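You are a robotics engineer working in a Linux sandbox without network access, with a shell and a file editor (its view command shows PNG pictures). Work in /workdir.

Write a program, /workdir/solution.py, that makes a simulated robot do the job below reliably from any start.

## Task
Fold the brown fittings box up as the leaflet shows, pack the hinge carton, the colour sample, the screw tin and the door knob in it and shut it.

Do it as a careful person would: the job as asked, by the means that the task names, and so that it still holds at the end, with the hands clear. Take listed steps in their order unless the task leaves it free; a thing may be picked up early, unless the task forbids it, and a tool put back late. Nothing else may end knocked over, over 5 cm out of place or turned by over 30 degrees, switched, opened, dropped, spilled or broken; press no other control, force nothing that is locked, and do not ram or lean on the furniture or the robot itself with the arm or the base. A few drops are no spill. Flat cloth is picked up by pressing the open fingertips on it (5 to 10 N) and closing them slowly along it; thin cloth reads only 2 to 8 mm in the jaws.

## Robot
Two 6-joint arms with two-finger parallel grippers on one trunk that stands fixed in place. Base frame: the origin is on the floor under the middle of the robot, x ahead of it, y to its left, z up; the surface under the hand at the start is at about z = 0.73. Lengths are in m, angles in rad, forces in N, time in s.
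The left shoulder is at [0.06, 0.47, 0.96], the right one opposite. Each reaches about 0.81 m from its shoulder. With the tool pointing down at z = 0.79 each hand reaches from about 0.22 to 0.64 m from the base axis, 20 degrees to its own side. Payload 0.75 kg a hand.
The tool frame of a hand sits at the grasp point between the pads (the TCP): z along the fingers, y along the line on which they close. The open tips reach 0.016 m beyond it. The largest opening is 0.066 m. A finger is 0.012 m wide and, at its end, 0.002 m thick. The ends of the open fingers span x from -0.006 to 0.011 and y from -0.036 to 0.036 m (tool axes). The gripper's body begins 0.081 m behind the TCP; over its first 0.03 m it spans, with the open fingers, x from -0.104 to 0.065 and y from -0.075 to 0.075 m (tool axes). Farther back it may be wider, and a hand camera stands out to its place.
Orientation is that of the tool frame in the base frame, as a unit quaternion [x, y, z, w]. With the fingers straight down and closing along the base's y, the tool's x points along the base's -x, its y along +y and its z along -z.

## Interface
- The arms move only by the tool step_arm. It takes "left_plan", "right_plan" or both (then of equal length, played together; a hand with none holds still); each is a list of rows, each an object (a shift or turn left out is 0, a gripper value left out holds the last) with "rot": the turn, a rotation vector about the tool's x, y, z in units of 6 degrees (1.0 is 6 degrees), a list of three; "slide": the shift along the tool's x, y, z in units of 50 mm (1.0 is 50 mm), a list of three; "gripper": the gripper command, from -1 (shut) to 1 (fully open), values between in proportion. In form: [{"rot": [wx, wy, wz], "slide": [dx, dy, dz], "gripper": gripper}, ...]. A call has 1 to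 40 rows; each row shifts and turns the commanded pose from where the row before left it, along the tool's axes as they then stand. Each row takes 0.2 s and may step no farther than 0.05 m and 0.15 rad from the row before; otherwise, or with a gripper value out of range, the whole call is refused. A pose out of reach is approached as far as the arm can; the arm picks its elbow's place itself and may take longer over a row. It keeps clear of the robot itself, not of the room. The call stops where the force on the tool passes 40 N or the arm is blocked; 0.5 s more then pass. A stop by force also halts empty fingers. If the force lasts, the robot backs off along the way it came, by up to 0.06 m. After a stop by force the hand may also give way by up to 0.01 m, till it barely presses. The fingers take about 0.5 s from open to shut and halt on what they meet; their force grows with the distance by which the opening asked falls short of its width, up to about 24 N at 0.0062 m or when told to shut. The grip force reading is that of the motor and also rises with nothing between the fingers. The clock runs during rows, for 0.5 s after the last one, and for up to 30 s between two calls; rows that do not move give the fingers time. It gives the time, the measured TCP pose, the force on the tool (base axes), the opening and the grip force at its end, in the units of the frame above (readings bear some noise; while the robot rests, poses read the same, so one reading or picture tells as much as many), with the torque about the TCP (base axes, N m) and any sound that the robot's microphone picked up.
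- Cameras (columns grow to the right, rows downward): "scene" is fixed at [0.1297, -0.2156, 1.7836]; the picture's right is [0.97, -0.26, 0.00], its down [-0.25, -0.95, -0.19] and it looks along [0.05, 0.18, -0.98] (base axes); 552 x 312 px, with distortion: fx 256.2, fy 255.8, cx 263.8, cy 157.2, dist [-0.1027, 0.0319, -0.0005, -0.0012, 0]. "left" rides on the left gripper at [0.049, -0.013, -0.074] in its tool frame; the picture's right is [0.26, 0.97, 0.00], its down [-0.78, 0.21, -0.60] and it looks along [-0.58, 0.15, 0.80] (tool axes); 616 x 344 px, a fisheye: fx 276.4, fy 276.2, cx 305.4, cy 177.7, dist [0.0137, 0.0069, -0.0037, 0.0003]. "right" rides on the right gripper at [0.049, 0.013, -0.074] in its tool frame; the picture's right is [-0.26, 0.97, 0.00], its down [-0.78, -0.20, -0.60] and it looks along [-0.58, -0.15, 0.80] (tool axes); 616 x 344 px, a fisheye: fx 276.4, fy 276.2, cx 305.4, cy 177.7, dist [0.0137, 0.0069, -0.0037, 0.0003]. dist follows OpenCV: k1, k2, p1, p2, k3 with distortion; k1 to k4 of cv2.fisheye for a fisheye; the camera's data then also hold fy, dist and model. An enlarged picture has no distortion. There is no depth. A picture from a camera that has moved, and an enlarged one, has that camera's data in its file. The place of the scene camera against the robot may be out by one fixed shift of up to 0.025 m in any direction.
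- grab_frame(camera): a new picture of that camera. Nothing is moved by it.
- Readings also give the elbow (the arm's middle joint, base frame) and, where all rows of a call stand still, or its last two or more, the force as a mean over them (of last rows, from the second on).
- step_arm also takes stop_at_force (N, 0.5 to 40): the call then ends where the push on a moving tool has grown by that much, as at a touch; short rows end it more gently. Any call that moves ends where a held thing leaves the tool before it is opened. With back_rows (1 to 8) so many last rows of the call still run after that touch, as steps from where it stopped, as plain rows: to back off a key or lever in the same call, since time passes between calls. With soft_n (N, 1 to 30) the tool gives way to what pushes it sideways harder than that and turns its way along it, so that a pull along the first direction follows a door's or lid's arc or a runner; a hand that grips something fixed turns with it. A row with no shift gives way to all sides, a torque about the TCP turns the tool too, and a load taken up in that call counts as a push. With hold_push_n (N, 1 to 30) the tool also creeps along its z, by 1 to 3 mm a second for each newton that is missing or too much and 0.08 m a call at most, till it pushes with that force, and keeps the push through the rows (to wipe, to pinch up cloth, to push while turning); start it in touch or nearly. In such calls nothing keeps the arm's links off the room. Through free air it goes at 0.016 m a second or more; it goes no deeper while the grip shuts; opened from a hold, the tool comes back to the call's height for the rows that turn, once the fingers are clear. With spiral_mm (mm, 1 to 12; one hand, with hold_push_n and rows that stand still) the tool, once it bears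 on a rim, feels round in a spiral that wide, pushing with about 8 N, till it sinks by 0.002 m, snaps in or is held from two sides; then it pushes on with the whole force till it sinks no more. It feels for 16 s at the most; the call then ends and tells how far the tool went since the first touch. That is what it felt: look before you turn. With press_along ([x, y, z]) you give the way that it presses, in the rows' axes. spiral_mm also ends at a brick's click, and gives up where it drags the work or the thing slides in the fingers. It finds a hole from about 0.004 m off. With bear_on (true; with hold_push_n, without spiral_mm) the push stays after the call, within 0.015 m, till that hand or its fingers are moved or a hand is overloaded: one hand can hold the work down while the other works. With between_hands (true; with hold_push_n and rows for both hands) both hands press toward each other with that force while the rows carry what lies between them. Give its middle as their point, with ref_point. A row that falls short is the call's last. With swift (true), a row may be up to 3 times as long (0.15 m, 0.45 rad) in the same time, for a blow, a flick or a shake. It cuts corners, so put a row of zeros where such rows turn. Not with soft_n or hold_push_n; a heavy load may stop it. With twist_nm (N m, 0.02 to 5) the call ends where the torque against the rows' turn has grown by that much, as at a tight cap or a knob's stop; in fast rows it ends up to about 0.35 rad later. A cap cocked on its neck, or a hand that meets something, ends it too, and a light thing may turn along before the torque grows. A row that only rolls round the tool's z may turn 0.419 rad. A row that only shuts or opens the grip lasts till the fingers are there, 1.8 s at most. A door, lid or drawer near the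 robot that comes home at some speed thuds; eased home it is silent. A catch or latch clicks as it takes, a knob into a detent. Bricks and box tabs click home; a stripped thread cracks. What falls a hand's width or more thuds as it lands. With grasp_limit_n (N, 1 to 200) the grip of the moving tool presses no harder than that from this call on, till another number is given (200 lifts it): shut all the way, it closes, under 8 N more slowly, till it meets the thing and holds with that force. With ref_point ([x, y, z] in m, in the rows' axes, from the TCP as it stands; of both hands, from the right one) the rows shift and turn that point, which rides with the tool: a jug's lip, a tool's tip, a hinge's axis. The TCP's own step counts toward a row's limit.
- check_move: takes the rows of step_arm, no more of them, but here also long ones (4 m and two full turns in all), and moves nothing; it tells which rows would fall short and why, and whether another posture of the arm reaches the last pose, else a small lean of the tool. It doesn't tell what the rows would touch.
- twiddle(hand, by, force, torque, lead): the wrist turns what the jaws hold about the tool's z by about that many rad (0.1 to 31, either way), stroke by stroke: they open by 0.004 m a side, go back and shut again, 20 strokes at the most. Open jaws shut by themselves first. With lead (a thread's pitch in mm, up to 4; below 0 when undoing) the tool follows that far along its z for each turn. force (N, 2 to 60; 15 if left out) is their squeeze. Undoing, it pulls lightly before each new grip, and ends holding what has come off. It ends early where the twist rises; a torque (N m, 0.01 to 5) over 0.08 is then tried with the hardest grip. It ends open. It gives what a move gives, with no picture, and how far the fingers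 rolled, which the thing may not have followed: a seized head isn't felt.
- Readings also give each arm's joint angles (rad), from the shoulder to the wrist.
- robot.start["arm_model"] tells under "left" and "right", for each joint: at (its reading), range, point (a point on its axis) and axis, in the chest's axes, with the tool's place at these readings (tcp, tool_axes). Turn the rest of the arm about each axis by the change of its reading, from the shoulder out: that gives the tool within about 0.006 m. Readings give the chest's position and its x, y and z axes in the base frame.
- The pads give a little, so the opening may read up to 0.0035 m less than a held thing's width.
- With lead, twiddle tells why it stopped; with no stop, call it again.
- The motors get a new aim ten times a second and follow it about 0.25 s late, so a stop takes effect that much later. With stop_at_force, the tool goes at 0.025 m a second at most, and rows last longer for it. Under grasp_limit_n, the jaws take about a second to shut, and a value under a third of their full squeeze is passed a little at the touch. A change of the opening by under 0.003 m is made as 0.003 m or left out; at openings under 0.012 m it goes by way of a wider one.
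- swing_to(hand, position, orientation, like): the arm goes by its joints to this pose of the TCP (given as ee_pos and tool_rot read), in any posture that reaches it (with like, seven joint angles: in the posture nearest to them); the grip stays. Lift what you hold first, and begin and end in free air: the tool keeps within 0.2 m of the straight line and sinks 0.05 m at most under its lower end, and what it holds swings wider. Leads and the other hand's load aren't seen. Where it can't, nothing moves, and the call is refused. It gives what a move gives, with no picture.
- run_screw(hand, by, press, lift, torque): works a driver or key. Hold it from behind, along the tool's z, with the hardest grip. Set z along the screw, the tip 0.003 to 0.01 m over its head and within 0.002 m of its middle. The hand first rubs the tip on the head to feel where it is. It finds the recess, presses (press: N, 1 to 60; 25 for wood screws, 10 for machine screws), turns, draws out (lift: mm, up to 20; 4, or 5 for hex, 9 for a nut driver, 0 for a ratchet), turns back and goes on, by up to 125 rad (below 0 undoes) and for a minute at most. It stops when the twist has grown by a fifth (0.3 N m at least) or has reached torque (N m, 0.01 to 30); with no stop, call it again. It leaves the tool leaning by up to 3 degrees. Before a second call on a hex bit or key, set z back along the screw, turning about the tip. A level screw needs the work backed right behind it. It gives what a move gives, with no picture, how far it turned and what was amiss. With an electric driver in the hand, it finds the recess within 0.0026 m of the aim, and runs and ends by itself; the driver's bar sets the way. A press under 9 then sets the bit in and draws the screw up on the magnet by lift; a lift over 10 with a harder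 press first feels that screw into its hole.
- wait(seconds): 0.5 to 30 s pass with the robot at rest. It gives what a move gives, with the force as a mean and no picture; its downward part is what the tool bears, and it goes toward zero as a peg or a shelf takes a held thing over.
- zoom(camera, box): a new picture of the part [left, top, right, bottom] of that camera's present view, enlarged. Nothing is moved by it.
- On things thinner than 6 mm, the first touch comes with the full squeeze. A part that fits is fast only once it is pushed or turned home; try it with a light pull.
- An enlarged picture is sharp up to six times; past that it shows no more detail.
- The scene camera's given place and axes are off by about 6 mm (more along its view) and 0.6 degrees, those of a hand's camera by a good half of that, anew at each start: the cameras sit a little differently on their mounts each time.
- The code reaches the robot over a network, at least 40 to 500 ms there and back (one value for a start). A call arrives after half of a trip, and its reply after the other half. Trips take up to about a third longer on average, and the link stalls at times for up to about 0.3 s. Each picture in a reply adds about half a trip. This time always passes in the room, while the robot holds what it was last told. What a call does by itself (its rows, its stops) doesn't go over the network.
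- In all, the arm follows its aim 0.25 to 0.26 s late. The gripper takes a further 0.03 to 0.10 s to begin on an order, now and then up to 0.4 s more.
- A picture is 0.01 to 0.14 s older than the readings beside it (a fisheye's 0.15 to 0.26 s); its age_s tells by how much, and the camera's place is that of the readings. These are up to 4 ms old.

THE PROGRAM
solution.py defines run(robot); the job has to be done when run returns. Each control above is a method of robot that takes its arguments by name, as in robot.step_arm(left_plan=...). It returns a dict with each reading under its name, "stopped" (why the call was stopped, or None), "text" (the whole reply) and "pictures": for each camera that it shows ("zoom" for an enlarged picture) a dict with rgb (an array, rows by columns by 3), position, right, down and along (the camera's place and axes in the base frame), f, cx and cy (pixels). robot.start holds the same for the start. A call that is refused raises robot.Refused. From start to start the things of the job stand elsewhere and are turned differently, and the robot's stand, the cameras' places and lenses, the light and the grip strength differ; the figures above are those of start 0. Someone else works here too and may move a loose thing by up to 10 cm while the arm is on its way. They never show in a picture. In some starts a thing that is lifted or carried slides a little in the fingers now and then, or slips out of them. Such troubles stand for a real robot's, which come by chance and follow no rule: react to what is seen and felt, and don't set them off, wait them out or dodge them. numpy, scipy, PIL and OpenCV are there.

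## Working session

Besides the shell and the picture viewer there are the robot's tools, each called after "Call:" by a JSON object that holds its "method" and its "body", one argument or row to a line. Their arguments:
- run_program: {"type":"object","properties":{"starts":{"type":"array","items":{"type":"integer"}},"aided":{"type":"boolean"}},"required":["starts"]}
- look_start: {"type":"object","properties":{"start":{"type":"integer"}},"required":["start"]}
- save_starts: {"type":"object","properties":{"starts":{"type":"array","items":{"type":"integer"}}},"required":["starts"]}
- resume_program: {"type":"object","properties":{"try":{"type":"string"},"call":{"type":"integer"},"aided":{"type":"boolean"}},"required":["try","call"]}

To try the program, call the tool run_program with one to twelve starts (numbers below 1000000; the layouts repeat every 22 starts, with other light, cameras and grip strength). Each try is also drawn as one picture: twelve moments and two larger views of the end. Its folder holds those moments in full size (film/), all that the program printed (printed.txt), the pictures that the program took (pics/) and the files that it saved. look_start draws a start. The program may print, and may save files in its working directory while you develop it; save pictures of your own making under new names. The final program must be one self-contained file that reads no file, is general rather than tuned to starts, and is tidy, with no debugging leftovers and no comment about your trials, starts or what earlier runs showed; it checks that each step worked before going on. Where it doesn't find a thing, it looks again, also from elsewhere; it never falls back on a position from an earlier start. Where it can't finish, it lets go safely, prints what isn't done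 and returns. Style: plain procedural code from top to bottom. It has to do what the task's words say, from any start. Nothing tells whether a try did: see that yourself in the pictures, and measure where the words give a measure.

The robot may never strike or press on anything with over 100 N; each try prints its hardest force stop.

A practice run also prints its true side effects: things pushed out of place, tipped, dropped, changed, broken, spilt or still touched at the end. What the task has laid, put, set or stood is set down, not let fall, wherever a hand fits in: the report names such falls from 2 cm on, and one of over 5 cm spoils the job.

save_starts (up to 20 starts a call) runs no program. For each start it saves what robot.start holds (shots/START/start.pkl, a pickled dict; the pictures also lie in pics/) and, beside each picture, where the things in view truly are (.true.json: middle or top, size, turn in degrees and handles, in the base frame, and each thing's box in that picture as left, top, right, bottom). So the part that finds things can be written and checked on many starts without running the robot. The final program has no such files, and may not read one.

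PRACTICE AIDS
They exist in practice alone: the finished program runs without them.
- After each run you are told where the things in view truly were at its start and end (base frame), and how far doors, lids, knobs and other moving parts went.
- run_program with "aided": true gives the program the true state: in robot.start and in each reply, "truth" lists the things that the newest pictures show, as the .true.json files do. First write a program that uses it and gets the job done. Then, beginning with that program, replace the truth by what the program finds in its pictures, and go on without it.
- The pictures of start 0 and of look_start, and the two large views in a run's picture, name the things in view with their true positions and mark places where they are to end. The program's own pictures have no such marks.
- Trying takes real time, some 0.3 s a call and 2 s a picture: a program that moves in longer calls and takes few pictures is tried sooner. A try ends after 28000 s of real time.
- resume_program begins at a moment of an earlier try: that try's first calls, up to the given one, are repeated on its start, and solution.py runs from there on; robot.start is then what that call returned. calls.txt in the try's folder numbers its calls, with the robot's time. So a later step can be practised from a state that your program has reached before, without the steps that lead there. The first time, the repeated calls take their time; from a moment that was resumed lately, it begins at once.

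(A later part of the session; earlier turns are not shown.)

```bash
cd /workdir && cat src/4_survey.py src/5_handle.py
```

```text
# ---------------------------------------------------------------- finding the box and calibrating

WORK_MIDDLE = np.array([440.0, 0.0, TABLE])

# Where each hand looks at its own end of the blank: u, v toward that end, distance, tilt, sway and twist.
CALIBRATION_VIEWS = ((0, 10, 330, 0, 5, 0), (-60, 30, 230, -10, -12, -60), (-50, 30, 230, 10, 0, -135),
                     (70, 30, 210, 20, 25, -70), (-20, 50, 200, 15, 45, 20), (70, 30, 220, 20, 15, 80),
                     (-60, 30, 210, 0, 10, 125), (-80, 40, 200, -15, 30, 40))


def begin(robot):
    ROBOT.update(link=robot, reading=robot.start, clicks=0)
    CAMERA["scene"] = {"error": np.zeros(6)}
    BOX.clear()
    PLACES.clear()
    for hand in HANDS:
        ARM[hand] = {"offsets": np.zeros(6)}
        restart_from_here(hand, OPEN)
        tool, camera = actual(hand), given_camera(robot.start["pictures"][hand])
        CAMERA[hand] = {"mount": Pose(tool.R.T @ (camera.p - tool.p), tool.R.T @ camera.R)}


def stand_aside(choice=0):
    """Takes both hands back to where they hide least from the scene camera, or to the next best place."""
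    eye = given_camera(ROBOT["link"].start["pictures"]["scene"]).p

    def hiding(hand, pose):
        view = {"position": eye, "spheres": arm_spheres(hand, inverse(hand, pose), OPEN)}
        return round(behind_robot(view, plane_grid(WORK_MIDDLE, 260, 20)).mean(), 1)

    ways = {}
    for hand in HANDS:
        points = np.array([(70.0, 190, 1010), (200, 480, 1010)]) * (1, side_of(hand), 1)
        poses = sorted((Pose(point, natural(hand, point), OPEN) for point in points), key=lambda pose: hiding(hand, pose))
        ways[hand] = route(hand, poses[choice], 260)
    move(ways)


def in_sight(distance):
    """The point of the tool's frame, at a distance from the hand's camera, that the fingers do not hide."""
    return np.array([49 - 0.36 * distance, 0, distance - 74])


def align_scene_camera(picture):
    """Corrects the scene camera so that it shows the blank where BOX has it."""
    given = given_camera(ROBOT["link"].start["pictures"]["scene"])
    fit_model([picture], dict(BOX), NAMES, {}, (20, 12, 8, 5, 3, 2), (0.01, 0.01, 0.01), (15, 0.6))
    CAMERA["scene"]["error"] = np.array([*(picture["position"] - given.p),
                                         *rotation_vector(picture["axes"] @ given.R.T)])


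def find_blank():
    """Finds the flat blank with the scene camera."""
    for choice in (0, 1, 0):
        stand_aside(choice)
        box = {"centre": WORK_MIDDLE, "heading": 1.0, "angles": dict.fromkeys(NAMES[1:], 0.0)}
        box = search_box(zoom_on(WORK_MIDDLE + np.outer((1, -1), 330 * V), 260), box, 300, range(0, 360, 3))
        picture = zoom_on(np.vstack(outlines(box)), 45)
        try:
            learn_colours(picture, box)
        except RuntimeError:
            continue
        fit_model([picture], box, NAMES, {}, (20, 12, 8, 5, 3), (30, 30, 5), (10, 0.3))
        if matches([picture], box, NAMES):
            BOX.update(box)
            return align_scene_camera(picture)
    raise RuntimeError("the flat box is not to be found")


def sighting(hand, first):
    """The hand camera's pose against the blank as its picture shows it, with a weighting. None if unclear."""
    picture, box = take(hand), dict(BOX)
    if first:
        box = search_box(picture, box, 70, range(-8, 9, 2))
        learn_colours(picture, box)
    information = fit_model([picture], box, NAMES, {}, (30, 20, 12, 8, 5, 3, 2), (0.01, 0.01, 0.01), (15, 3))
    if not matches([picture], box, NAMES):
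        return None
    covariance = np.linalg.inv(information[3:, 3:]) + np.diag(np.repeat((0.5, 0.12), 3) ** 2)
    back = turn(UP, -box["heading"])
    return (hand, picture["joints"], Pose(back @ (picture["position"] - box["centre"]), back @ picture["axes"]),
            np.linalg.cholesky(np.linalg.inv(covariance)).T)


def adjust_arms(sightings, box, mounts):
    """Finds the joint offsets, camera mounts and place of the blank that best explain the sightings."""
    play = np.array([20, 20, 2] + ([0.015, 0.01, 0.015, 0.035, 0.035, 0.035] + [3] * 3 + [0.35] * 3) * 2)

    def unpacked(x):
        values = dict(zip(HANDS, (x * play)[3:].reshape(2, 12)))
        return (box["centre"] + (*(x * play)[:2], 0), box["heading"] + x[2] * play[2],
                {hand: (y[:6], Pose(mounts[hand].p + y[6:9], rotation(y[9:]) @ mounts[hand].R))
                 for hand, y in values.items()})

    def misfit(x):
        centre, heading, arms = unpacked(x)
        errors, ahead = [x], turn(UP, heading)
        for hand, q, seen, weighting in sightings:
            camera = hand_camera(hand, q, *arms[hand])
            error = weighting @ (*(camera.p - centre - ahead @ seen.p), *rotation_vector(camera.R @ (ahead @ seen.R).T))
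            errors.append(error / (1 + error @ error / 25) ** 0.35)
        return np.concatenate(errors)

    centre, heading, arms = unpacked(least_squares(misfit, np.zeros(len(play)), ftol=1e-5).x)
    BOX.update(centre=centre, heading=heading)
    for hand, (offsets, mount) in arms.items():
        q = ARM[hand]["q"] + offsets - ARM[hand]["offsets"]
        ARM[hand].update(offsets=offsets, q=q, aim=forward(hand, q)._replace(width=aim(hand).width))
        CAMERA[hand]["mount"] = mount


def calibration_pose(hand, u, v, distance, tilt, sway, twist):
    target = from_box((u, 110 + v if end_of(hand) > 0 else -230 - v, 0))
    R = natural(hand, target) @ turn(V, -tilt) @ turn(U, sway * side_of(hand)) @ turn(UP, twist * side_of(hand))
    return raised(hand, Pose(target - R @ in_sight(distance), R, OPEN), 80)


def calibrate():
    """Learns from views of the flat blank how far the arms and cameras lie from where they are read."""
    mounts = {hand: CAMERA[hand]["mount"] for hand in HANDS}
    for _ in range(3):
        find_blank()
        box, sightings = dict(BOX), []
        for view in CALIBRATION_VIEWS:
            poses = {hand: calibration_pose(hand, *view) for hand in HANDS}
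            poses = {hand: pose for hand, pose in poses.items() if awkwardness(hand, pose) < 1}
            if poses:
                move({hand: route(hand, pose, 80) for hand, pose in poses.items()}, still=2)
                seen = [sighting(hand, all(s[0] != hand for s in sightings)) for hand in poses]
                sightings += filter(None, seen)
                adjust_arms(sightings, box, mounts)
        stand_aside()
        picture = zoom_on(np.vstack(outlines(box)), 45)
        if matches([picture], box, NAMES) and all(sum(s[0] == hand for s in sightings) >= 5 for hand in HANDS):
            ahead = turn(UP, BOX["heading"] - box["heading"])
            picture.update(position=BOX["centre"] + ahead @ (picture["position"] - box["centre"]),
                           axes=ahead @ picture["axes"])
            return align_scene_camera(picture)
    raise RuntimeError("the cameras and arms cannot be brought to agree")


# ---------------------------------------------------------------- finding the things to pack

# Size, colour, gripping force, and the place in the box: away from the robot and toward its left.
Item = namedtuple("Item", "size colour force place")
ITEMS = {"hinge carton": Item((82, 46, 23), "blue", 10, (36, -25)),
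         "colour sample": Item((66, 44, 18), "black", 10, (-36, -32)),
         "screw tin": Item((43, 43, 21), "red", 12, (-36, 36)),
         "door knob": Item((30, 30, 23), "brass", 12, (36, 42))}


def is_round(name):
    return ITEMS[name].size[0] == ITEMS[name].size[1]


def footprint(name, centre, heading):
    long, wide, _ = ITEMS[name].size
    if is_round(name):
        return centre + np.array([level(a) for a in range(0, 360, 20)]) * long / 2
    return centre + np.array([(1, 1, 0), (-1, 1, 0), (-1, -1, 0), (1, -1, 0)]) * (long, wide, 0) / 2 @ turn(UP, -heading)


def likeness(colours, kind):
    """From 0 to 1, how far each of the colours is of the kind."""
    red, green, blue = cv2.split(colours)
    warm, yellow = (red - green) / (red + green + 8), (green - blue) / (green + blue + 8)
    cold = (blue - red) / (blue + red + 8)
    light = np.log(colours.mean(2) + 8)
    measure = {"blue": (cold - 0.08) / 0.12, "red": (warm - yellow - 0.08) / 0.1, "brass": (yellow - warm - 0.18) / 0.1,
               "black": np.minimum((np.percentile(light, 75) - light - 0.2) / 0.25, (0.2 - np.abs(cold)) / 0.06)}
    return np.clip(measure[kind], 0, 1)


def search_item(picture, name, middle, radius, cell):
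    """The middle and heading of a thing within a radius of a point, and how well it matches there."""
    height, size = ITEMS[name].size[2], 75
    middle = np.array([*middle[:2], TABLE + height / 2])
    grid = plane_grid(middle, radius + size, cell)
    like = likeness(sampled(picture["colour"], project(picture, grid)), ITEMS[name].colour)
    allowed = (length(grid - middle) <= radius) & (grid[..., 0] > 190) & ~behind_robot(picture, grid)
    best = (middle, 0.0, -1.0)
    for heading in [0] if is_round(name) else np.arange(0, 180, 3 * cell):
        layers = [footprint(name, middle + UP * height * t, heading) for t in np.linspace(-0.5, 0.5, 5)]
        mask = shadow_mask(picture, layers, middle, size, cell)
        rim = mask & grown(1 - mask, 9 / cell)
        score = mean_under(like, rim) - mean_under(like, grown(mask, 9 / cell) - mask)
        if ITEMS[name].colour == "black":  # it bears a white label
            label = shadow_mask(picture, [middle + (layers[-1] - middle) * (0.35, 0.35, 1)], middle, size, cell)
            score -= 0.3 * mean_under(like, label)
        score = np.where(allowed, score, -1)
        if score.max() > best[2]:
            best = grid.reshape(-1, 3)[score.argmax()], float(heading), score.max()
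    return best


def spot_item(picture, name, middle, radius):
    """Notes in PLACES where the picture shows the thing, if it does."""
    rough = search_item(picture, name, middle, radius, 3)[0]
    centre, heading, score = search_item(picture, name, rough, 12, 1)
    if score > 0.45:
        PLACES[name] = centre, heading
    return score > 0.45


def survey(names):
    """Looks for things all over the table: with the scene camera, then from elsewhere with the hands'."""
    stand_aside()
    missing = list(names)
    for y in (300, -370, 0):
        middle = WORK_MIDDLE + y * V
        picture = zoom_on(middle[None], 300) if missing else None
        missing = [name for name in missing if not spot_item(picture, name, middle, 310)]
    for y, x in itertools.product((400, 150, -150, -450), (330, 550)):
        if missing:
            hand, middle = HANDS[y < 0], np.array([x, y, TABLE])
            R = natural(hand, middle)
            move({hand: route(hand, raised(hand, Pose(middle - R @ in_sight(400), R, OPEN), 260), 260)}, still=2)
            picture = take(hand)
            missing = [name for name in missing if not spot_item(picture, name, middle, 220)]
            stand_aside()
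    if missing:
        raise RuntimeError(f"not to be found: {', '.join(missing)}")


# ---------------------------------------------------------------- carrying things

HAND_BLOCKS = np.array([[-120, -75, -145, 68, 75, -70], [-28, -63, -70, 28, 63, -35], [-15, -47, -35, 15, 47, 16]])
HANDS_ROOM = np.array([(-75, 350, 0), (-160, 60, 0), (-160, -60, 0), (160, -60, 0), (160, 60, 0), (110, 350, 0)])
FROM_ABOVE = {"position": WORK_MIDDLE + 1e6 * UP}


def work_place():
    """The box as it lies best for both hands."""
    sign = np.sign(sin(BOX["heading"]))
    return {**BOX, "centre": np.array([392, 36 * sign, TABLE]), "heading": 92 * sign}


def on_the_way(share):
    goal = work_place()
    return {**BOX, "centre": BOX["centre"] + share * (goal["centre"] - BOX["centre"]),
            "heading": BOX["heading"] + share * wrapped(goal["heading"] - BOX["heading"])}


def room_left(points):
    """How far points lie from the part of the table that the box and the hands will sweep."""
    polygons = [outline for share in np.linspace(0, 1, 15) for outline in outlines(on_the_way(share))]
    mask = shadow_mask(FROM_ABOVE, polygons + [from_box(HANDS_ROOM, work_place())], WORK_MIDDLE, 700, 5)
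    cells = np.clip(np.round((points - WORK_MIDDLE)[..., :2] / 5 + 140), 0, 280).astype(int)
    return 5 * cv2.distanceTransform(1 - mask, cv2.DIST_L2, 5)[cells[..., 1], cells[..., 0]]


def half_size(name):
    return length(footprint(name, np.zeros(3), 0)).max()


def obstacles(name):
    """Points on the raised panels of the box and on the other things."""
    corners = [np.linspace(outline, np.roll(outline, 1, axis=0), 8).reshape(-1, 3) for outline in outlines(BOX)]
    points = np.vstack(corners + [footprint(thing, *PLACES[thing]) for thing in PLACES if thing != name])
    return points[points[:, 2] > TABLE + 8]


def crowding(pose, points):
    """Grows from 0 as the open hand comes near any of the points or the table, or reaches beyond the work."""
    local = ((points - pose.p) @ pose.R)[:, None]
    outside = np.maximum(HAND_BLOCKS[:, :3] - local, local - HAND_BLOCKS[:, 3:]).max(2)
    body = HAND_CORNERS @ pose.R.T + pose.p
    return (max(0, 15 - outside.min(initial=15)) / 8 + max(0, TABLE + 35 - body[:, 2].min()) / 4
            + max(0, body[:, 0].max() - 650) / 40)


def grasp_pose(centre, heading, tilt, floor=TABLE):
    """Jaws round a thing, closing across the heading and leaning along it."""
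    R = frame(level(heading) * sin(tilt) - UP * cos(tilt), level(heading))
    return Pose(np.array([*centre[:2], floor + 4 + 6 * (abs(sin(tilt)) + cos(tilt))]) - 10 * R[:, 2], R)


def plan_carry(name, goal, goal_headings, floor, most_tilt):
    """The hand, its heading and tilt at the thing, and its pose at the goal that are least awkward."""
    centre, heading = PLACES[name]
    points, plans = obstacles(name), []
    for hand, tilt in itertools.product(HANDS, range(-most_tilt, most_tilt + 1, 5)):
        picks = {h: grasp_pose(centre, h, tilt) for h in heading + np.arange(0, 360, 20 if is_round(name) else 180)}
        costs = {h: awkwardness(hand, pose) + crowding(pose, points) + abs(inverse(hand, pose)[5]) / 20
                 for h, pose in picks.items()}
        best = min(costs, key=costs.get)
        for pose in (grasp_pose(goal, h, tilt, floor) for h in goal_headings):
            cost = awkwardness(hand, pose) + abs(inverse(hand, pose)[5]) / 20 + abs(tilt) / 50
            plans.append((costs[best] + cost + (floor == TABLE) * crowding(pose, points), hand, best, tilt, pose))
    return min(plans, key=lambda plan: plan[0])[1:]


def free_height(hand):
    """The height at which a hand passes over its end of the box."""
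    names = carried_by("back wall") if end_of(hand) < 0 else ["far side", "near side", "inner wall"]
    return 45 + max(outline[:, 2].max() - TABLE for name, outline in zip(NAMES, outlines(BOX)) if name in names)


def holds(hand, name):
    return -7 < opening(hand) - ITEMS[name].size[1] < 5


def pick_up(name, hand, heading, tilt):
    """Comes down on the thing, looking on the way, and grips it. False if it has to be planned anew."""
    for distance in (110, 45):
        before = PLACES[name]
        pose = within_reach(hand, backed(grasp_pose(before[0], heading, tilt), distance))._replace(width=OPEN)
        move({hand: route(hand, pose, max(100, free_height(hand))) if distance > 100 else [pose]}, still=2)
        if not spot_item(take(hand), name, before[0], 130):
            raise RuntimeError(f"the {name} is not where it was")
        turned = wrapped(PLACES[name][1] - before[1], 180)
        if length(PLACES[name][0] - before[0]) > 25 or abs(turned) > 15:
            return False
        heading += turned
    pose = within_reach(hand, grasp_pose(PLACES[name][0], heading, tilt))
    move({hand: [backed(pose, 26)]}, pace=15, grasp_limit_n=ITEMS[name].force)
    settle(hand)
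    move({hand: [pose]}, pace=7)
    grip(hand, 0, closing=OPEN, still=6)
    if not holds(hand, name):
        raise RuntimeError(f"the {name} was missed")
    return True


def set_down(name, hand, pose):
    """Carries the thing to the pose, lets go of it there and looks whether it stays."""
    height = free_height(hand)
    way = route(hand, within_reach(hand, above(pose, 60)), height)
    for part in (way[:1], way[1:], [above(pose, 12)]):
        move({hand: part}, pace=25)
        if not holds(hand, name):
            raise RuntimeError(f"the {name} slipped out of the fingers")
    settle(hand)
    move({hand: [pose._replace(force=-2 * UP)]}, pace=4, still=1)
    grip(hand, min(OPEN, opening(hand) + 11), closing=5)
    move({hand: [above(pose, 60), within_reach(hand, backed(pose, 110))._replace(width=OPEN)]}, pace=20, still=2)
    goal = pose.p + 10 * pose.R[:, 2]
    if not spot_item(take(hand), name, goal, 30):
        raise RuntimeError(f"the {name} is not where it was put")


def free_spot(name):
    """The nearest bare place for a thing that is within easy reach and out of the way of the work."""
    stand_aside()
    centre, others = PLACES[name][0], [PLACES[thing][0] for thing in PLACES if thing != name]
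    middle = np.array([420, 300 * np.sign(centre[1]), TABLE])
    picture, grid = zoom_on(middle[None], 260), plane_grid(middle, 260, 5)
    pixels = project(picture, grid)
    light = sampled(picture["light"], pixels)
    bare = np.abs(sampled(picture["brown"], pixels) - CAMERA["scene"]["table"]) < 0.08
    bare &= np.abs(light - np.median(light[bare])) < 0.3
    bare |= length(grid - centre) < half_size(name) + 15
    disc = np.uint8(length(plane_grid(np.zeros(3), half_size(name) + 15, 5)) < half_size(name) + 15)
    known = [point[1] for point in (*others, centre, *np.vstack(outlines(BOX)))]
    shortfalls = (half_size(name) + 25 - room_left(grid),
                  half_size(name) + 65 - np.min([length(grid - point) for point in others], axis=0),
                  length((grid - shoulder(HANDS[int(centre[1] < 0)]))[..., :2]) - 570, 255 - grid[..., 0], grid[..., 0] - 590,
                  grid[..., 1] - max(320, *known), min(-420, *known) - grid[..., 1],
                  100 * (0.95 - mean_under(np.float32(bare), disc)))
    cost = np.maximum(0, shortfalls).sum(0) + length(grid - centre) / 30
    return grid.reshape(-1, 3)[cost.argmin()]


def carry(name, hand, heading, tilt, pose):
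    """Takes a thing to the pose. If something is in the way there, it is put back."""
    if pick_up(name, hand, heading, tilt):
        origin = aim(hand)
        try:
            set_down(name, hand, pose)
        except RuntimeError:
            if aim(hand).width == 0 and holds(hand, name):
                set_down(name, hand, origin)
            raise
        move({hand: [raised(hand, aim(hand), 100)]})


def park(name):
    carry(name, *plan_carry(name, free_spot(name), range(0, 360, 30), TABLE, 45))


def let_go():
    """Eases off, opens both hands a little where they are and lifts them clear."""
    for distance in (50, 20, 0):
        with contextlib.suppress(RuntimeError):
            move({hand: [aim(hand)._replace(force=NO_FORCE), above(actual(hand), 2)] for hand in HANDS}, pace=6)
            move({hand: [aim(hand)._replace(width=min(OPEN, opening(hand) + 12))] for hand in HANDS}, closing=6, still=2)
            clear = {hand: within_reach(hand, backed(aim(hand), distance)) for hand in HANDS}
            return move({hand: [pose, raised(hand, pose, 120)] for hand, pose in clear.items()}, pace=15)


def clear_the_way():
    """Sets aside whatever lies where the box is to be folded."""
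    for _ in range(10):
        names = [name for name in ITEMS if room_left(PLACES[name][0]) < half_size(name) + 12]
        if not names:
            return
        try:
            park(names[0])
        except RuntimeError as trouble:
            print(f"{trouble}; looking again")
            let_go()
            survey(names[:1])
    raise RuntimeError("there is no room to fold the box")


# ---------------------------------------------------------------- keeping the box in place

def resting(hand):
    """Over the hand's end of the box, with its camera on it."""
    point = (-20, 235, 150) if end_of(hand) > 0 else (-20, -235, max(150, free_height(hand)))
    return at(point, upright(hand, 15), width=OPEN)


def rest(*hands):
    move({hand: route(hand, resting(hand), max(110, free_height(hand))) for hand in hands or HANDS}, still=2)


def inspect(*groups):
    """Looks at the box with the hands at rest, and if that fails with them out of the way."""
    rest()
    try:
        look(*groups)
    except RuntimeError:
        stand_aside()
        look(*groups, hands=())
        rest()


def out_of_place():
    goal = work_place()
    shift = goal["centre"] - BOX["centre"]
    play = 0.6 if is_tray() else 1
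    return max(abs(shift[0] + 3) / 15, abs(shift[1]) / 22, abs(wrapped(goal["heading"] - BOX["heading"])) / 5) > play


def dragging(hand, share, down=0, pull=0):
    """Shut fingertips on the base or the lid, so far along the box's way to its work place."""
    point, ahead = (from_box((0, 40 if end_of(hand) > 0 else -215, CARD), on_the_way(share + t)) for t in (0, 0.01))
    pose = within_reach(hand, Pose(point + 16 * UP, natural(hand, point), 0, pull * unit(ahead - point) - down * UP))
    return pose._replace(p=pose.p + UP * 6 * length(pose.R[:2, 2]))


def drag_blank():
    """Slides the box to its work place under the fingertips of both hands."""
    move({hand: route(hand, above(dragging(hand, 0), 70)) for hand in HANDS}, still=2, grasp_limit_n=200)
    before = BOX["centre"]
    look()
    if length(BOX["centre"] - before) > 20:
        return
    move({hand: [above(dragging(hand, 0), 10)] for hand in HANDS})
    move({hand: [dragging(hand, 0), dragging(hand, 0, 12)] for hand in HANDS}, pace=4, still=1)
    way = {hand: length(dragging(hand, 1).p - dragging(hand, 0).p) for hand in HANDS}
    shares = steps(0, 1, int(max(way.values()) / 7) + 3)
    move({hand: [dragging(hand, share, 12, min(8, way[hand])) for share in shares] for hand in HANDS}, still=2)
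    move({hand: [actual(hand)._replace(force=-2 * UP)] for hand in HANDS}, still=1)
    move({hand: [above(aim(hand), 12)] for hand in HANDS}, pace=6)
    BOX.update(work_place())
    inspect()
```

```bash
cd /workdir && cat src/6_fold.py src/7_job.py
```

```text
# ---------------------------------------------------------------- folding

def holding(hand, u, v, pitch, roll):
    """Shut fingertips on a panel that lies on the table."""
    return within_reach(hand, at((u, v, CARD + 6 * sin(pitch + 10)), upright(hand, pitch, roll), width=0))


def hold_down(hand, pose, force):
    move({hand: [above(pose, 10)]})
    move({hand: [pose._replace(force=-2 * UP), pose._replace(force=-force * UP)]}, pace=4, still=1)


def lift_off(*hands):
    move({hand: [aim(hand)._replace(force=NO_FORCE), above(aim(hand), 12)] for hand in hands}, pace=6)


def come_close(poses, **options):
    """Brings the hands to their poses and looks whether the box still lies where it did."""
    before = from_box((0, 100, 0)), from_box((0, -100, 0))
    move({hand: route(hand, pose, max(100, free_height(hand))) for hand, pose in poses.items()}, still=2, **options)
    look()
    if max(length(from_box((0, 100, 0)) - before[0]), length(from_box((0, -100, 0)) - before[1])) > 20:
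        raise RuntimeError("the box has moved")


def behind_side(s, angle, ahead=0, push=0, down=0):
    """The lowest corner of the outer fingertip at the edge of a side that stands at an angle."""
    R = spun(upright(hand_at(1), 18 if s > 0 else 10, 4 * s), UP, 10 * s)
    point = np.array([s * (91.5 + 51 * cos(angle) + CARD / 2 * sin(angle) - ahead), 55, 51 * sin(angle)])
    return at(point, R, outer_corner(R, s), OPEN, unit(-55 * s * U - point) * push - UP * down)


def outer_corner(R, s):
    return fingertip(R, s * U, OPEN) + lowest_corner(R)


def get_under(s):
    """Puts a fingertip under the edge of a side, and tells at what height it reads the table.

    If the side still lies flat, the fingertip first presses against its edge and takes it up by friction.
    """
    name, hand = f"{SIDES[s]} side", hand_at(1)
    for down in (4, 4, 6, 3, 7):
        move({hand: [above(behind_side(s, 0, -7), 8)]}, pace=15)
        settle(hand)
        move({hand: [behind_side(s, 0, -7, 0, 4)]}, pace=4, still=1)
        table = whereabouts(hand, outer_corner(aim(hand).R, s))[2]
        bent = angle_of(name)
        if bent > 9:
            move({hand: [above(behind_side(s, 0, -7), 3), above(behind_side(s, bent), -3 * bent ** 0.5)]}, pace=10)
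            return table
        move({hand: [behind_side(s, 0, 0, push, down) for push in (4, 4, 9, 9, 9, 14, 14)]}, pace=3, still=1)
        move({hand: [behind_side(s, 0, 0, 14, 10)]}, still=1)
        move({hand: [behind_side(s, angle, 0, push, down) for angle, push, down in (
            (0, 14, 5), (4, 14, 2), (12, 14, 1), (20, 14, 2), (30, 14, 3), (48, 12, 4))]}, pace=2.5, still=10)
        move({hand: [behind_side(s, 48, -8), behind_side(s, 25, -16)]}, pace=10, still=2)
        look({name: (0, 50)})
    raise RuntimeError(f"the {name} does not come up")


def fold_side(s):
    """Raises a side and presses it so far over that it springs back to upright."""
    pusher, holder = hand_at(1), hand_at(-1)
    stay = (55, 0, 40, 12) if s < 0 else (-52, 0, 40, 0)
    come_close({holder: above(holding(holder, *stay), 70), pusher: above(behind_side(s, 0, -7), 70)}, grasp_limit_n=200)
    hold_down(holder, holding(holder, *stay), 25)
    table = get_under(s)
    R = upright(pusher, 10)
    part = fingertip(R, s * U, 50)
    way = [within_reach(pusher, at((s * (91.5 - inward), 55, z), R, part, 50))
           for inward, z in ((-12, 36), (4, 40), (20, 38), (31, 31), (37, 25), (39, 22))]
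    move({pusher: way[:-1]}, pace=7)
    slant = np.array([-0.4 * s, 0, -0.92])
    for force in range(4, 29, 3):
        move({pusher: [pressing(way[-1], force * slant)]}, still=2)
        u, _, z = whereabouts(pusher, part)
        if 180 - heading_of((91.5 - s * u, z - table - 2.8)) > 149:
            break
    move({pusher: [pressing(way[-1], 0.55 * force * slant)]})
    wait(12)
    move({pusher: [at((s * (91.5 - inward), 55, z), R, part) for inward, z in ((33, 30), (18, 40), (-5, 50), (-10, 90))]},
         pace=12)
    lift_off(holder)


def on_ear(hand, s, angle, flipped, width, rise=0):
    """Jaws astride the ear at the hand's end of a side, with the ear turned in by the angle."""
    e = end_of(hand)
    R = spun(upright(hand, 0), UP, s * e * max(10, angle) + 180 * flipped)
    return within_reach(hand, at((s * (91.5 - 36 * sin(angle)), e * (83.3 + 36 * cos(angle)), 38 + rise), R, width=width))


def wrist_twist(hand, poses):
    """The most that the last joint has to turn along a way."""
    q, most = inverse(hand, poses[0]), 0
    for pose in poses:
        q = inverse(hand, pose, q)
        most = max(most, abs(q[5]))
    return most


def fold_ear(s, e):
    """Grips an ear and turns it so far in that it springs back to square."""
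    name, hand, holder = f"{SIDES[s]} {ENDS[e]} ear", hand_at(e), hand_at(-e)
    first, top = angle_of(name), 150
    flipped = min((0, 1), key=lambda flip: 0.1 * flip + wrist_twist(
        hand, [on_ear(hand, s, angle, flip, 0) for angle in np.linspace(first, top, 20)]))
    come_close({holder: above(holding(holder, 0, -112 * e, 35, -10 * s), 70), hand: on_ear(hand, s, first, flipped, 54, 50)},
               grasp_limit_n=200)
    hold_down(holder, holding(holder, 0, -112 * e, 35, -10 * s), 20)
    move({hand: [on_ear(hand, s, first, flipped, 54, 25), on_ear(hand, s, first, flipped, 54)]}, pace=15)
    settle(hand)
    first = max(10, first)
    move({hand: [on_ear(hand, s, first, flipped, 0)]}, closing=9, still=2)
    move({hand: [on_ear(hand, s, angle, flipped, 0) for angle in steps(first, top, 19)]})
    wait(10)
    move({hand: [on_ear(hand, s, angle, flipped, 0) for angle in steps(top, 90, 9)]
          + [on_ear(hand, s, 90, flipped, 30), on_ear(hand, s, 90, flipped, 30, 70)]}, closing=10)
    lift_off(holder)


def on_near_side(width, rise=0):
    return at((-91.5, -35, 36 + rise), upright(hand_at(-1), 20), width=width)


def under_front(angle, radius, tilt):
    """The lower fingertip on the outer face of the front wall, so far from its foot."""
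    R = across(tilt)
    point = (-25, 86.6 + radius * cos(angle), max(4, radius * sin(angle)))
    return at(point, R, fingertip(R, V, OPEN), OPEN)


def raise_front():
    """One hand lifts the box till the other can get under the front wall and stand it up."""
    hand, lifter = hand_at(1), hand_at(-1)
    come_close({lifter: on_near_side(44, 60), hand: above(under_front(0, 130, 50), 50)}, grasp_limit_n=200)
    move({lifter: [on_near_side(44, 25), on_near_side(44)], hand: [above(under_front(0, 130, 50), 8)]}, pace=15)
    settle(hand)
    grip(lifter, 0, closing=9)
    move({lifter: [on_near_side(0, max(0, 42 - 107 * sin(angle_of("front wall"))))]}, pace=10, still=1)
    move({hand: [under_front(0, 130, 50), under_front(0, 88, 50)]}, pace=10)
    move({lifter: [on_near_side(0), pressing(on_near_side(0), -8 * UP)], hand: [under_front(8, 90, 50)]}, pace=8)
    move({hand: [under_front(angle, 93, 50 - angle / 5) for angle in steps(8, 86, 13)]})
    wait(5)
    move({hand: [under_front(angle, 93, 50 - angle / 5) for angle in steps(86, 30, 7)] + [under_front(30, 150, 44)]})
    move({lifter: [on_near_side(0), on_near_side(30), on_near_side(30, 70)]}, closing=10)


def hold_behind_front(hand, pose):
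    holder = other(hand)
    come_close({holder: above(holding(holder, 0, -112, 35, -10), 70), hand: pose}, grasp_limit_n=200)
    hold_down(holder, holding(holder, 0, -112, 35, -10), 20)


def levering(front, lean, width, radius=41, gap=0):
    """The inner fingertip on the front wall, with the jaws leaning inward against it."""
    R = across(90 - front - lean)
    return at(spot("front wall", 0, 86.6 + radius, {"front wall": front}, CARD + gap), R, fingertip(R, -V, width), width)


def bend_wall_top():
    """Levers the inner wall over a fingertip, so that the outer of the two creases gives first."""
    hand, front = hand_at(1), angle_of("front wall")
    start = levering(front, 62 - front, 50, 125, 24)
    hold_behind_front(hand, above(start, 20))
    move({hand: [start, levering(front, 62 - front, 50, 95, 24), levering(50, 15, 36, 41, 10)]}, pace=15)
    settle(hand)
    move({hand: [levering(50, 15, 20)] + [levering(50 - 18 * t, 15 + 78 * t, 20) for t in steps(0, 1, 13)]},
         pace=6, closing=6)
    wait(8)
    move({hand: [levering(38, 50, 20), levering(38, 50, 44, 41, 10), above(levering(38, 50, 44, 41, 10), 80)]},
         pace=20, closing=10)
    lift_off(other(hand))


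def jaws(lower, upper, u=0, pitch=0, width=None):
    """The pose that has the fingertips at two points, each given as v and z."""
    span, middle = np.subtract(upper, lower), np.add(upper, lower) / 2
    return at((u, *middle), across(heading_of((-span[0], span[1])), pitch), width=length(span) if width is None else width)


def roll_front_over():
    """Stands the front wall against the ears and folds the inner wall down over them."""
    hand = hand_at(1)
    hold_behind_front(hand, above(jaws((213, 19), (190, 52), 35, -10), 50))
    move({hand: [jaws((213, 19), (190, 52), 35, -10)]}, pace=20)
    for down, tips in ((0, (((163, 23), (140, 56)), ((138, 33), (115, 66)), ((94, 33), (69, 66)), ((89, 25), (52, 50)))),
                       (6, (((89, 19), (48, 32)), ((89, 13), (53, 17)), ((89, 11), (61, 12))))):
        move({hand: [pressing(jaws(*pair, 35, -10), -down * UP) for pair in tips]}, pace=8 - down / 2, turning=4, still=1)
    for _ in range(7):  # rocking the jaws walks the tabs along the base
        before = opening(hand)
        move({hand: [at((35, 82, 12), across(min(12, before - 5), -10), width=0)]}, turning=3, closing=4, still=2)
        move({hand: [at((35, 83, 11), across(0, -10))]}, turning=4, still=2)
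        if before - 0.4 < opening(hand) < 11:
            break
    assume({"front wall": 90, "wall top": 72, "inner wall": 108} if opening(hand) < 11 else
           {"front wall": 52, "wall top": 55, "inner wall": 45})
    move({hand: [aim(hand)._replace(width=40), above(aim(hand), 100)._replace(width=40)]}, pace=20, closing=5)
    lift_off(other(hand))


def press_tabs_home():
    """Presses on the wall top till the tabs of the inner wall have clicked into their slots."""
    hand = hand_at(1)
    assume(dict.fromkeys(["front wall", *carried_by("far side"), *carried_by("near side")], 90))
    come_close({hand: at((0, 83, 120), upright(hand, 0), width=0)}, grasp_limit_n=200)
    pose = at((0, 83, 54), upright(hand, 0))
    move({hand: [above(pose, 10)]}, pace=15)
    settle(hand)
    move({hand: [pressing(pose, -force * UP) for force in range(2, 29, 2)]}, pace=4, still=4)
    lift_off(hand)
    if ROBOT["clicks"]:
        assume({"wall top": 88, "inner wall": 91})
    else:
        grip_front_wall()
        leave_front_wall()


def slope(angle):
    """The direction of a panel behind the box that has been raised by the angle."""
    return np.array([0, -cos(angle), sin(angle)])


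def on_lid(back, lid, along, flap=0, beyond=0):
    """A point in the middle of the lid, or so far beyond its end on the flap."""
    return (0, -86.6, CARD / 2) + 51 * slope(back) + along * slope(back + lid) + beyond * slope(back + lid + flap)


def tipped(point, angle):
    """Where a point gets to when the box is tipped up about its front edge."""
    return 87.9 * V + turn(U, -angle) @ (np.asarray(point) - 87.9 * V)


def on_front_wall(width, tip=0, rise=0):
    return at(tipped((0, 83.2, 16 + rise), tip), across(tip), width=width)


def on_flap(back, lid, flap, width, beyond=22, tip=0, lean=0):
    point = tipped(on_lid(back, lid, 163, flap, beyond), tip)
    return within_reach(hand_at(-1), at(point, across(back + lid + flap + tip + lean - 90), width=width))


def grip_front_wall():
    hand = hand_at(1)
    come_close({hand: on_front_wall(34, rise=70)}, grasp_limit_n=200)
    move({hand: [on_front_wall(34, rise=45), on_front_wall(34)]}, pace=15)
    if not 4 < grip(hand, 0, closing=6) < 13:
        raise RuntimeError("the front wall was missed")


def leave_front_wall():
    move({hand_at(1): [on_front_wall(0), on_front_wall(30), on_front_wall(30, rise=90)]}, closing=6)


def carry_box():
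    """Takes the box to its work place by its front wall."""
    hand = hand_at(1)
    grip_front_wall()
    move({hand: [on_front_wall(0, rise=1)]})
    BOX.update(work_place())
    move({hand: [on_front_wall(0, rise=1), on_front_wall(0)]}, pace=8, turning=2)
    settle(hand)
    leave_front_wall()
    inspect()


def raise_back():
    """Tips the box up till the flap can be gripped, and stands the back wall up by it."""
    front, back, tip = hand_at(1), hand_at(-1), 18
    wall, lid = angle_of("back wall"), angle_of("lid")
    if wall + lid < 15:
        wall, lid = wall - 3, lid - 2
    else:
        tip = 0
    grip_front_wall()
    move({back: route(back, above(on_flap(wall, lid, 0, 60, 80, tip, 10), 40))})
    move({front: [on_front_wall(0, angle) for angle in steps(0, tip, 6)]})
    move({back: [on_flap(wall, lid, 0, 60, beyond, tip, 10) for beyond in (80, 20)]}, pace=20)
    grip(back, 0)
    shares = steps(1, 0, 12)
    move({front: [on_front_wall(0, tip * t) for t in shares],
          back: [on_flap(30 + (wall - 30) * t, lid * t, 0, 0, 20, tip * t, 10 * t) for t in shares]}, pace=45)
    move({back: [on_flap(angle, 0, 0, 0) for angle in steps(30, 90, 12)]})
    wait(8)
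    move({back: [on_flap(angle, 0, 0, 0) for angle in steps(90, 52, 7)]
          + [on_flap(52, 0, 0, 40), on_flap(52, 0, 0, 40, 90)]}, closing=10)
    assume({"back wall": 34})
    leave_front_wall()


def on_wing(s, angle, flip, width, back=0):
    """Jaws astride a wing, nearly along its crease, with the wing turned in by the angle."""
    along = slope(angle_of("back wall", "lid"))
    outward = s * U * cos(angle) + slope(angle_of("back wall", "lid") + 90) * sin(angle)
    z = -along * cos(15) - outward * sin(15)
    point = on_lid(angle_of("back wall"), angle_of("lid"), 124) + 87 * s * U + 32 * outward - back * z
    return at(point, pointing(z, outward * flip), width=width)


def fold_wing(s):
    """Grips a wing and turns it so far in that it springs back to square."""
    name, hand, top = f"{SIDES[s]} wing", hand_at(-1), 160
    first = angle_of(name)
    flip = min((1, -1), key=lambda f: wrist_twist(hand, [on_wing(s, a, f, 0) for a in steps(first, top, 20)]))
    grip_front_wall()
    move({hand_at(1): [pressing(on_front_wall(0, rise=-3), -8 * UP)]})
    move({hand: route(hand, on_wing(s, first, flip, 50, 70), free_height(hand))}, still=2)
    look({"back wall": (angle_of("back wall") - 6, angle_of("back wall") + 6)})
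    move({hand: [on_wing(s, first, flip, 50, back) for back in (60, 0)]}, pace=20)
    grip(hand, 0, closing=9)
    move({hand: [on_wing(s, angle, flip, 0) for angle in steps(first, top, 21)]})
    wait(10)
    move({hand: [on_wing(s, angle, flip, 0) for angle in steps(top, 88, 9)]
          + [on_wing(s, 88, flip, 26), on_wing(s, 88, flip, 26, 100)]}, closing=10)
    leave_front_wall()


def fold_flap():
    """Turns the flap in, but not so far that it would no longer bear on the front wall."""
    hand, top = hand_at(-1), 105
    grip_front_wall()
    move({hand_at(1): [pressing(on_front_wall(0, rise=-3), -8 * UP)]})
    wall, lid, flap = angle_of("back wall"), angle_of("lid"), angle_of("flap")
    move({hand: route(hand, on_flap(wall, lid, flap, 50, 110), free_height(hand))})
    move({hand: [on_flap(wall, lid, flap - 6, 50, 24)]}, pace=20)
    grip(hand, 0, closing=9)
    low = 28 - lid
    move({hand: [on_flap(wall + (low - wall) * t, lid, flap + (top - flap) * t, 0, 24) for t in steps(0, 1, 14)]})
    wait(10)
    move({hand: [on_flap(low + (wall - low) * t, lid, top + (62 - top) * t, 0, 24) for t in steps(0, 1, 7)]
          + [on_flap(wall, lid, 62, 30, 24), on_flap(wall, lid, 62, 30, 80)]}, closing=10)
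    leave_front_wall()


# ---------------------------------------------------------------- packing and shutting

def in_box(name):
    u, v, _ = to_box(PLACES[name][0])
    return abs(u) < 80 and -75 < v < 70


def pack(name):
    """Puts a thing into the box, by way of a nearer place if it can be reached only with a leaning hand."""
    u, leftward = ITEMS[name].place
    goal = from_box((u, leftward * end_of("left"), 0))
    hand, heading, tilt, pose = plan_carry(name, goal, (BOX["heading"], BOX["heading"] + 180), TABLE + CARD, 15)
    if awkwardness(hand, grasp_pose(PLACES[name][0], heading, tilt)) > 2:
        return park(name)
    carry(name, hand, heading, tilt, pose)
    inspect()


def against_front(hand, v, z):
    """Both open fingertips on the outside of the front wall."""
    return at((0, v + 4.6, z), upright(hand, 40), width=40)


def under_lid(back, lid, along, tilt, width, gap=0):
    """The upper fingertip on the outer face of the lid."""
    R = across(-tilt)
    point = on_lid(back, lid, along) + slope(back + lid - 90) * (CARD / 2 + gap)
    return at(point, R, fingertip(R, V + UP, width + 2), width)


def astride_hinge(lid):
    """One fingertip behind the upright back wall and the other on the lid."""
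    span = (on_lid(90, lid, 45) + slope(lid) * CARD / 2)[1:] - (-88, 34)
    return under_lid(90, lid, 45, heading_of(span), length(span) - 3)


def lid_face(lid, short_by, flap=0, beyond=0):
    """A point, as v and z, on the outside of the lid or its flap, with the back wall upright."""
    return (on_lid(90, lid, 163 - short_by, flap, beyond) + slope(lid + flap) * CARD / 2)[1:]


def astride_flap(lid, flap, beyond):
    """One fingertip on the lid and the other on the flap."""
    return jaws(lid_face(lid, 0, flap, beyond), lid_face(lid, 23))


def bring_lid_over():
    """One hand pushes the back wall upright and the lid most of the way over, the other keeps the box from sliding."""
    front, back = hand_at(1), hand_at(-1)
    wall, lid = angle_of("back wall"), angle_of("lid")

    def lifting(share, gap=0):
        low = np.clip((90 - wall - lid) / 57, 0, 1) * (1 - share)
        return under_lid(wall + (90 - wall) * share, lid, 40 + 100 * low, 60 + 18 * low, 54 - 34 * low, gap)

    come_close({front: against_front(front, 110, 80), back: above(backed(lifting(0, 25), 100), 40)}, grasp_limit_n=200)
    move({front: [against_front(front, 110, 30), against_front(front, 88, 30)],
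          back: [backed(lifting(0, 25), 90), lifting(0, 15)]}, pace=20)
    move({back: [lifting(share) for share in steps(0, 1, 11)]})
    move({back: [under_lid(90, angle, 40 + angle / 13, 60 - angle / 3.7, 54) for angle in steps(min(lid, 60), 66, 11)]
          + [astride_hinge(66)]})
    move({front: [against_front(front, 150, 40), against_front(front, 160, 130)]})
    assume({"back wall": 88, "lid": 58})


def shut_lid():
    """Tucks the flap in behind the front wall and presses the lid down."""
    front, back = hand_at(1), hand_at(-1)
    bring_lid_over()
    move({front: route(front, above(astride_flap(56, 45, 39), 70), 190)}, still=2)
    look({"back wall": (78, 94), "lid": (30, 80)})
    lid = angle_of("back wall", "lid") - 88
    move({front: [above(astride_flap(lid, 45, 39), 35)]}, pace=15)
    settle(front)
    move({front: [astride_flap(lid, *grasp) for grasp in (
        (45, 39), (60, 35), (70, 31), (80, 28), (90, 25), (100, 23), (108, 22), (116, 22))]}, pace=8, closing=4, still=2)
    angles = steps(lid, 81, 12)
    move({front: [astride_flap(angle, 114, 22) for angle in angles],
          back: [astride_hinge(max(66, angle - 6)) for angle in angles]}, still=1)
    move({front: [jaws((82, 66), lid_face(82, 23)), jaws((98, 68), lid_face(83, 23))]}, pace=5, turning=5, closing=5)
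    move({front: [jaws((100, 66 - 14 * t), lid_face(83 + 8 * t, 23)) for t in steps(0, 1, 6)],
          back: [astride_hinge(75 + 13 * t) for t in steps(0, 1, 6)]})
    move({hand: [pressing(aim(hand), -3 * UP)] for hand in HANDS})
    wait(12)
    move({front: [above(aim(front), 60)]}, pace=10)
    move({back: [above(aim(back), 60)]}, pace=10)
    assume({"back wall": 88, "lid": 92})


# ---------------------------------------------------------------- the job

def bring_to_work_place():
    for _ in range(5):
        if not out_of_place():
            return
        if is_tray():
            carry_box()
        else:
            clear_the_way()
            drag_blank()
    raise RuntimeError("the box cannot be brought within reach of both hands")


def fold(least, groups, step, *arguments):
    """Takes a step, again if need be, till the creases are seen to stand at least at their angles."""
    for attempt in range(7):
        short = [crease for crease, angle in least.items() if angle_of(crease) < angle]
        if not short:
            return
        if attempt == 6:
            raise RuntimeError(f"the {short[0]} does not stay folded")
        try:
            bring_to_work_place()
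            step(*arguments)
        except RuntimeError as trouble:
            print(f"{trouble}; looking again")
            let_go()
        inspect(*groups)


def lock_front():
    (press_tabs_home if is_tray() else roll_front_over)()


def fold_box():
    for s in (-1, 1):
        side, *ears = carried_by(f"{SIDES[s]} side")
        fold({side: 82}, [{side: (0, 110)}] + [{ear: (-46, 4)} for ear in ears], fold_side, s)
    for e, s in itertools.product(ENDS, SIDES):
        ear = f"{SIDES[s]} {ENDS[e]} ear"
        fold({ear: 78}, [{ear: (-46, 120)}], fold_ear, s, e)
    fold({"front wall": 22}, [{"front wall": (0, 92)}], raise_front)
    fold({"wall top": 20}, [{"front wall": (8, 72), "wall top": (0, 80)}], bend_wall_top)
    fold({"wall top": 82}, [{"front wall": (22, 92)}], lock_front)
    assume({"front wall": 90})
    fold({"back wall": 22}, [{"back wall": (0, 70), "lid": (-8, 12)}], raise_back)
    for s in SIDES:
        wing = f"{SIDES[s]} wing"
        fold({wing: 80}, [{"back wall": (15, 60)}, {wing: (0, 120)}], fold_wing, s)
    fold({"flap": 45}, [{"back wall": (15, 60)}, {"flap": (0, 100)}], fold_flap)


def pack_box():
    for name in ITEMS:
        for _ in range(7):
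            if not in_box(name):
                try:
                    pack(name)
                except RuntimeError as trouble:
                    print(f"{trouble}; looking again")
                    let_go()
                    survey([name])
        if not in_box(name):
            raise RuntimeError(f"the {name} is not in the box")


def run(robot):
    begin(robot)
    try:
        calibrate()
        survey(ITEMS)
        clear_the_way()
        fold_box()
        pack_box()
        fold({"back wall": 80, "lid": 82}, [{"back wall": (20, 92), "lid": (0, 100)}], shut_lid)
    except (RuntimeError, robot.Refused) as trouble:
        print(f"Not done: {trouble}.")
        let_go()
```

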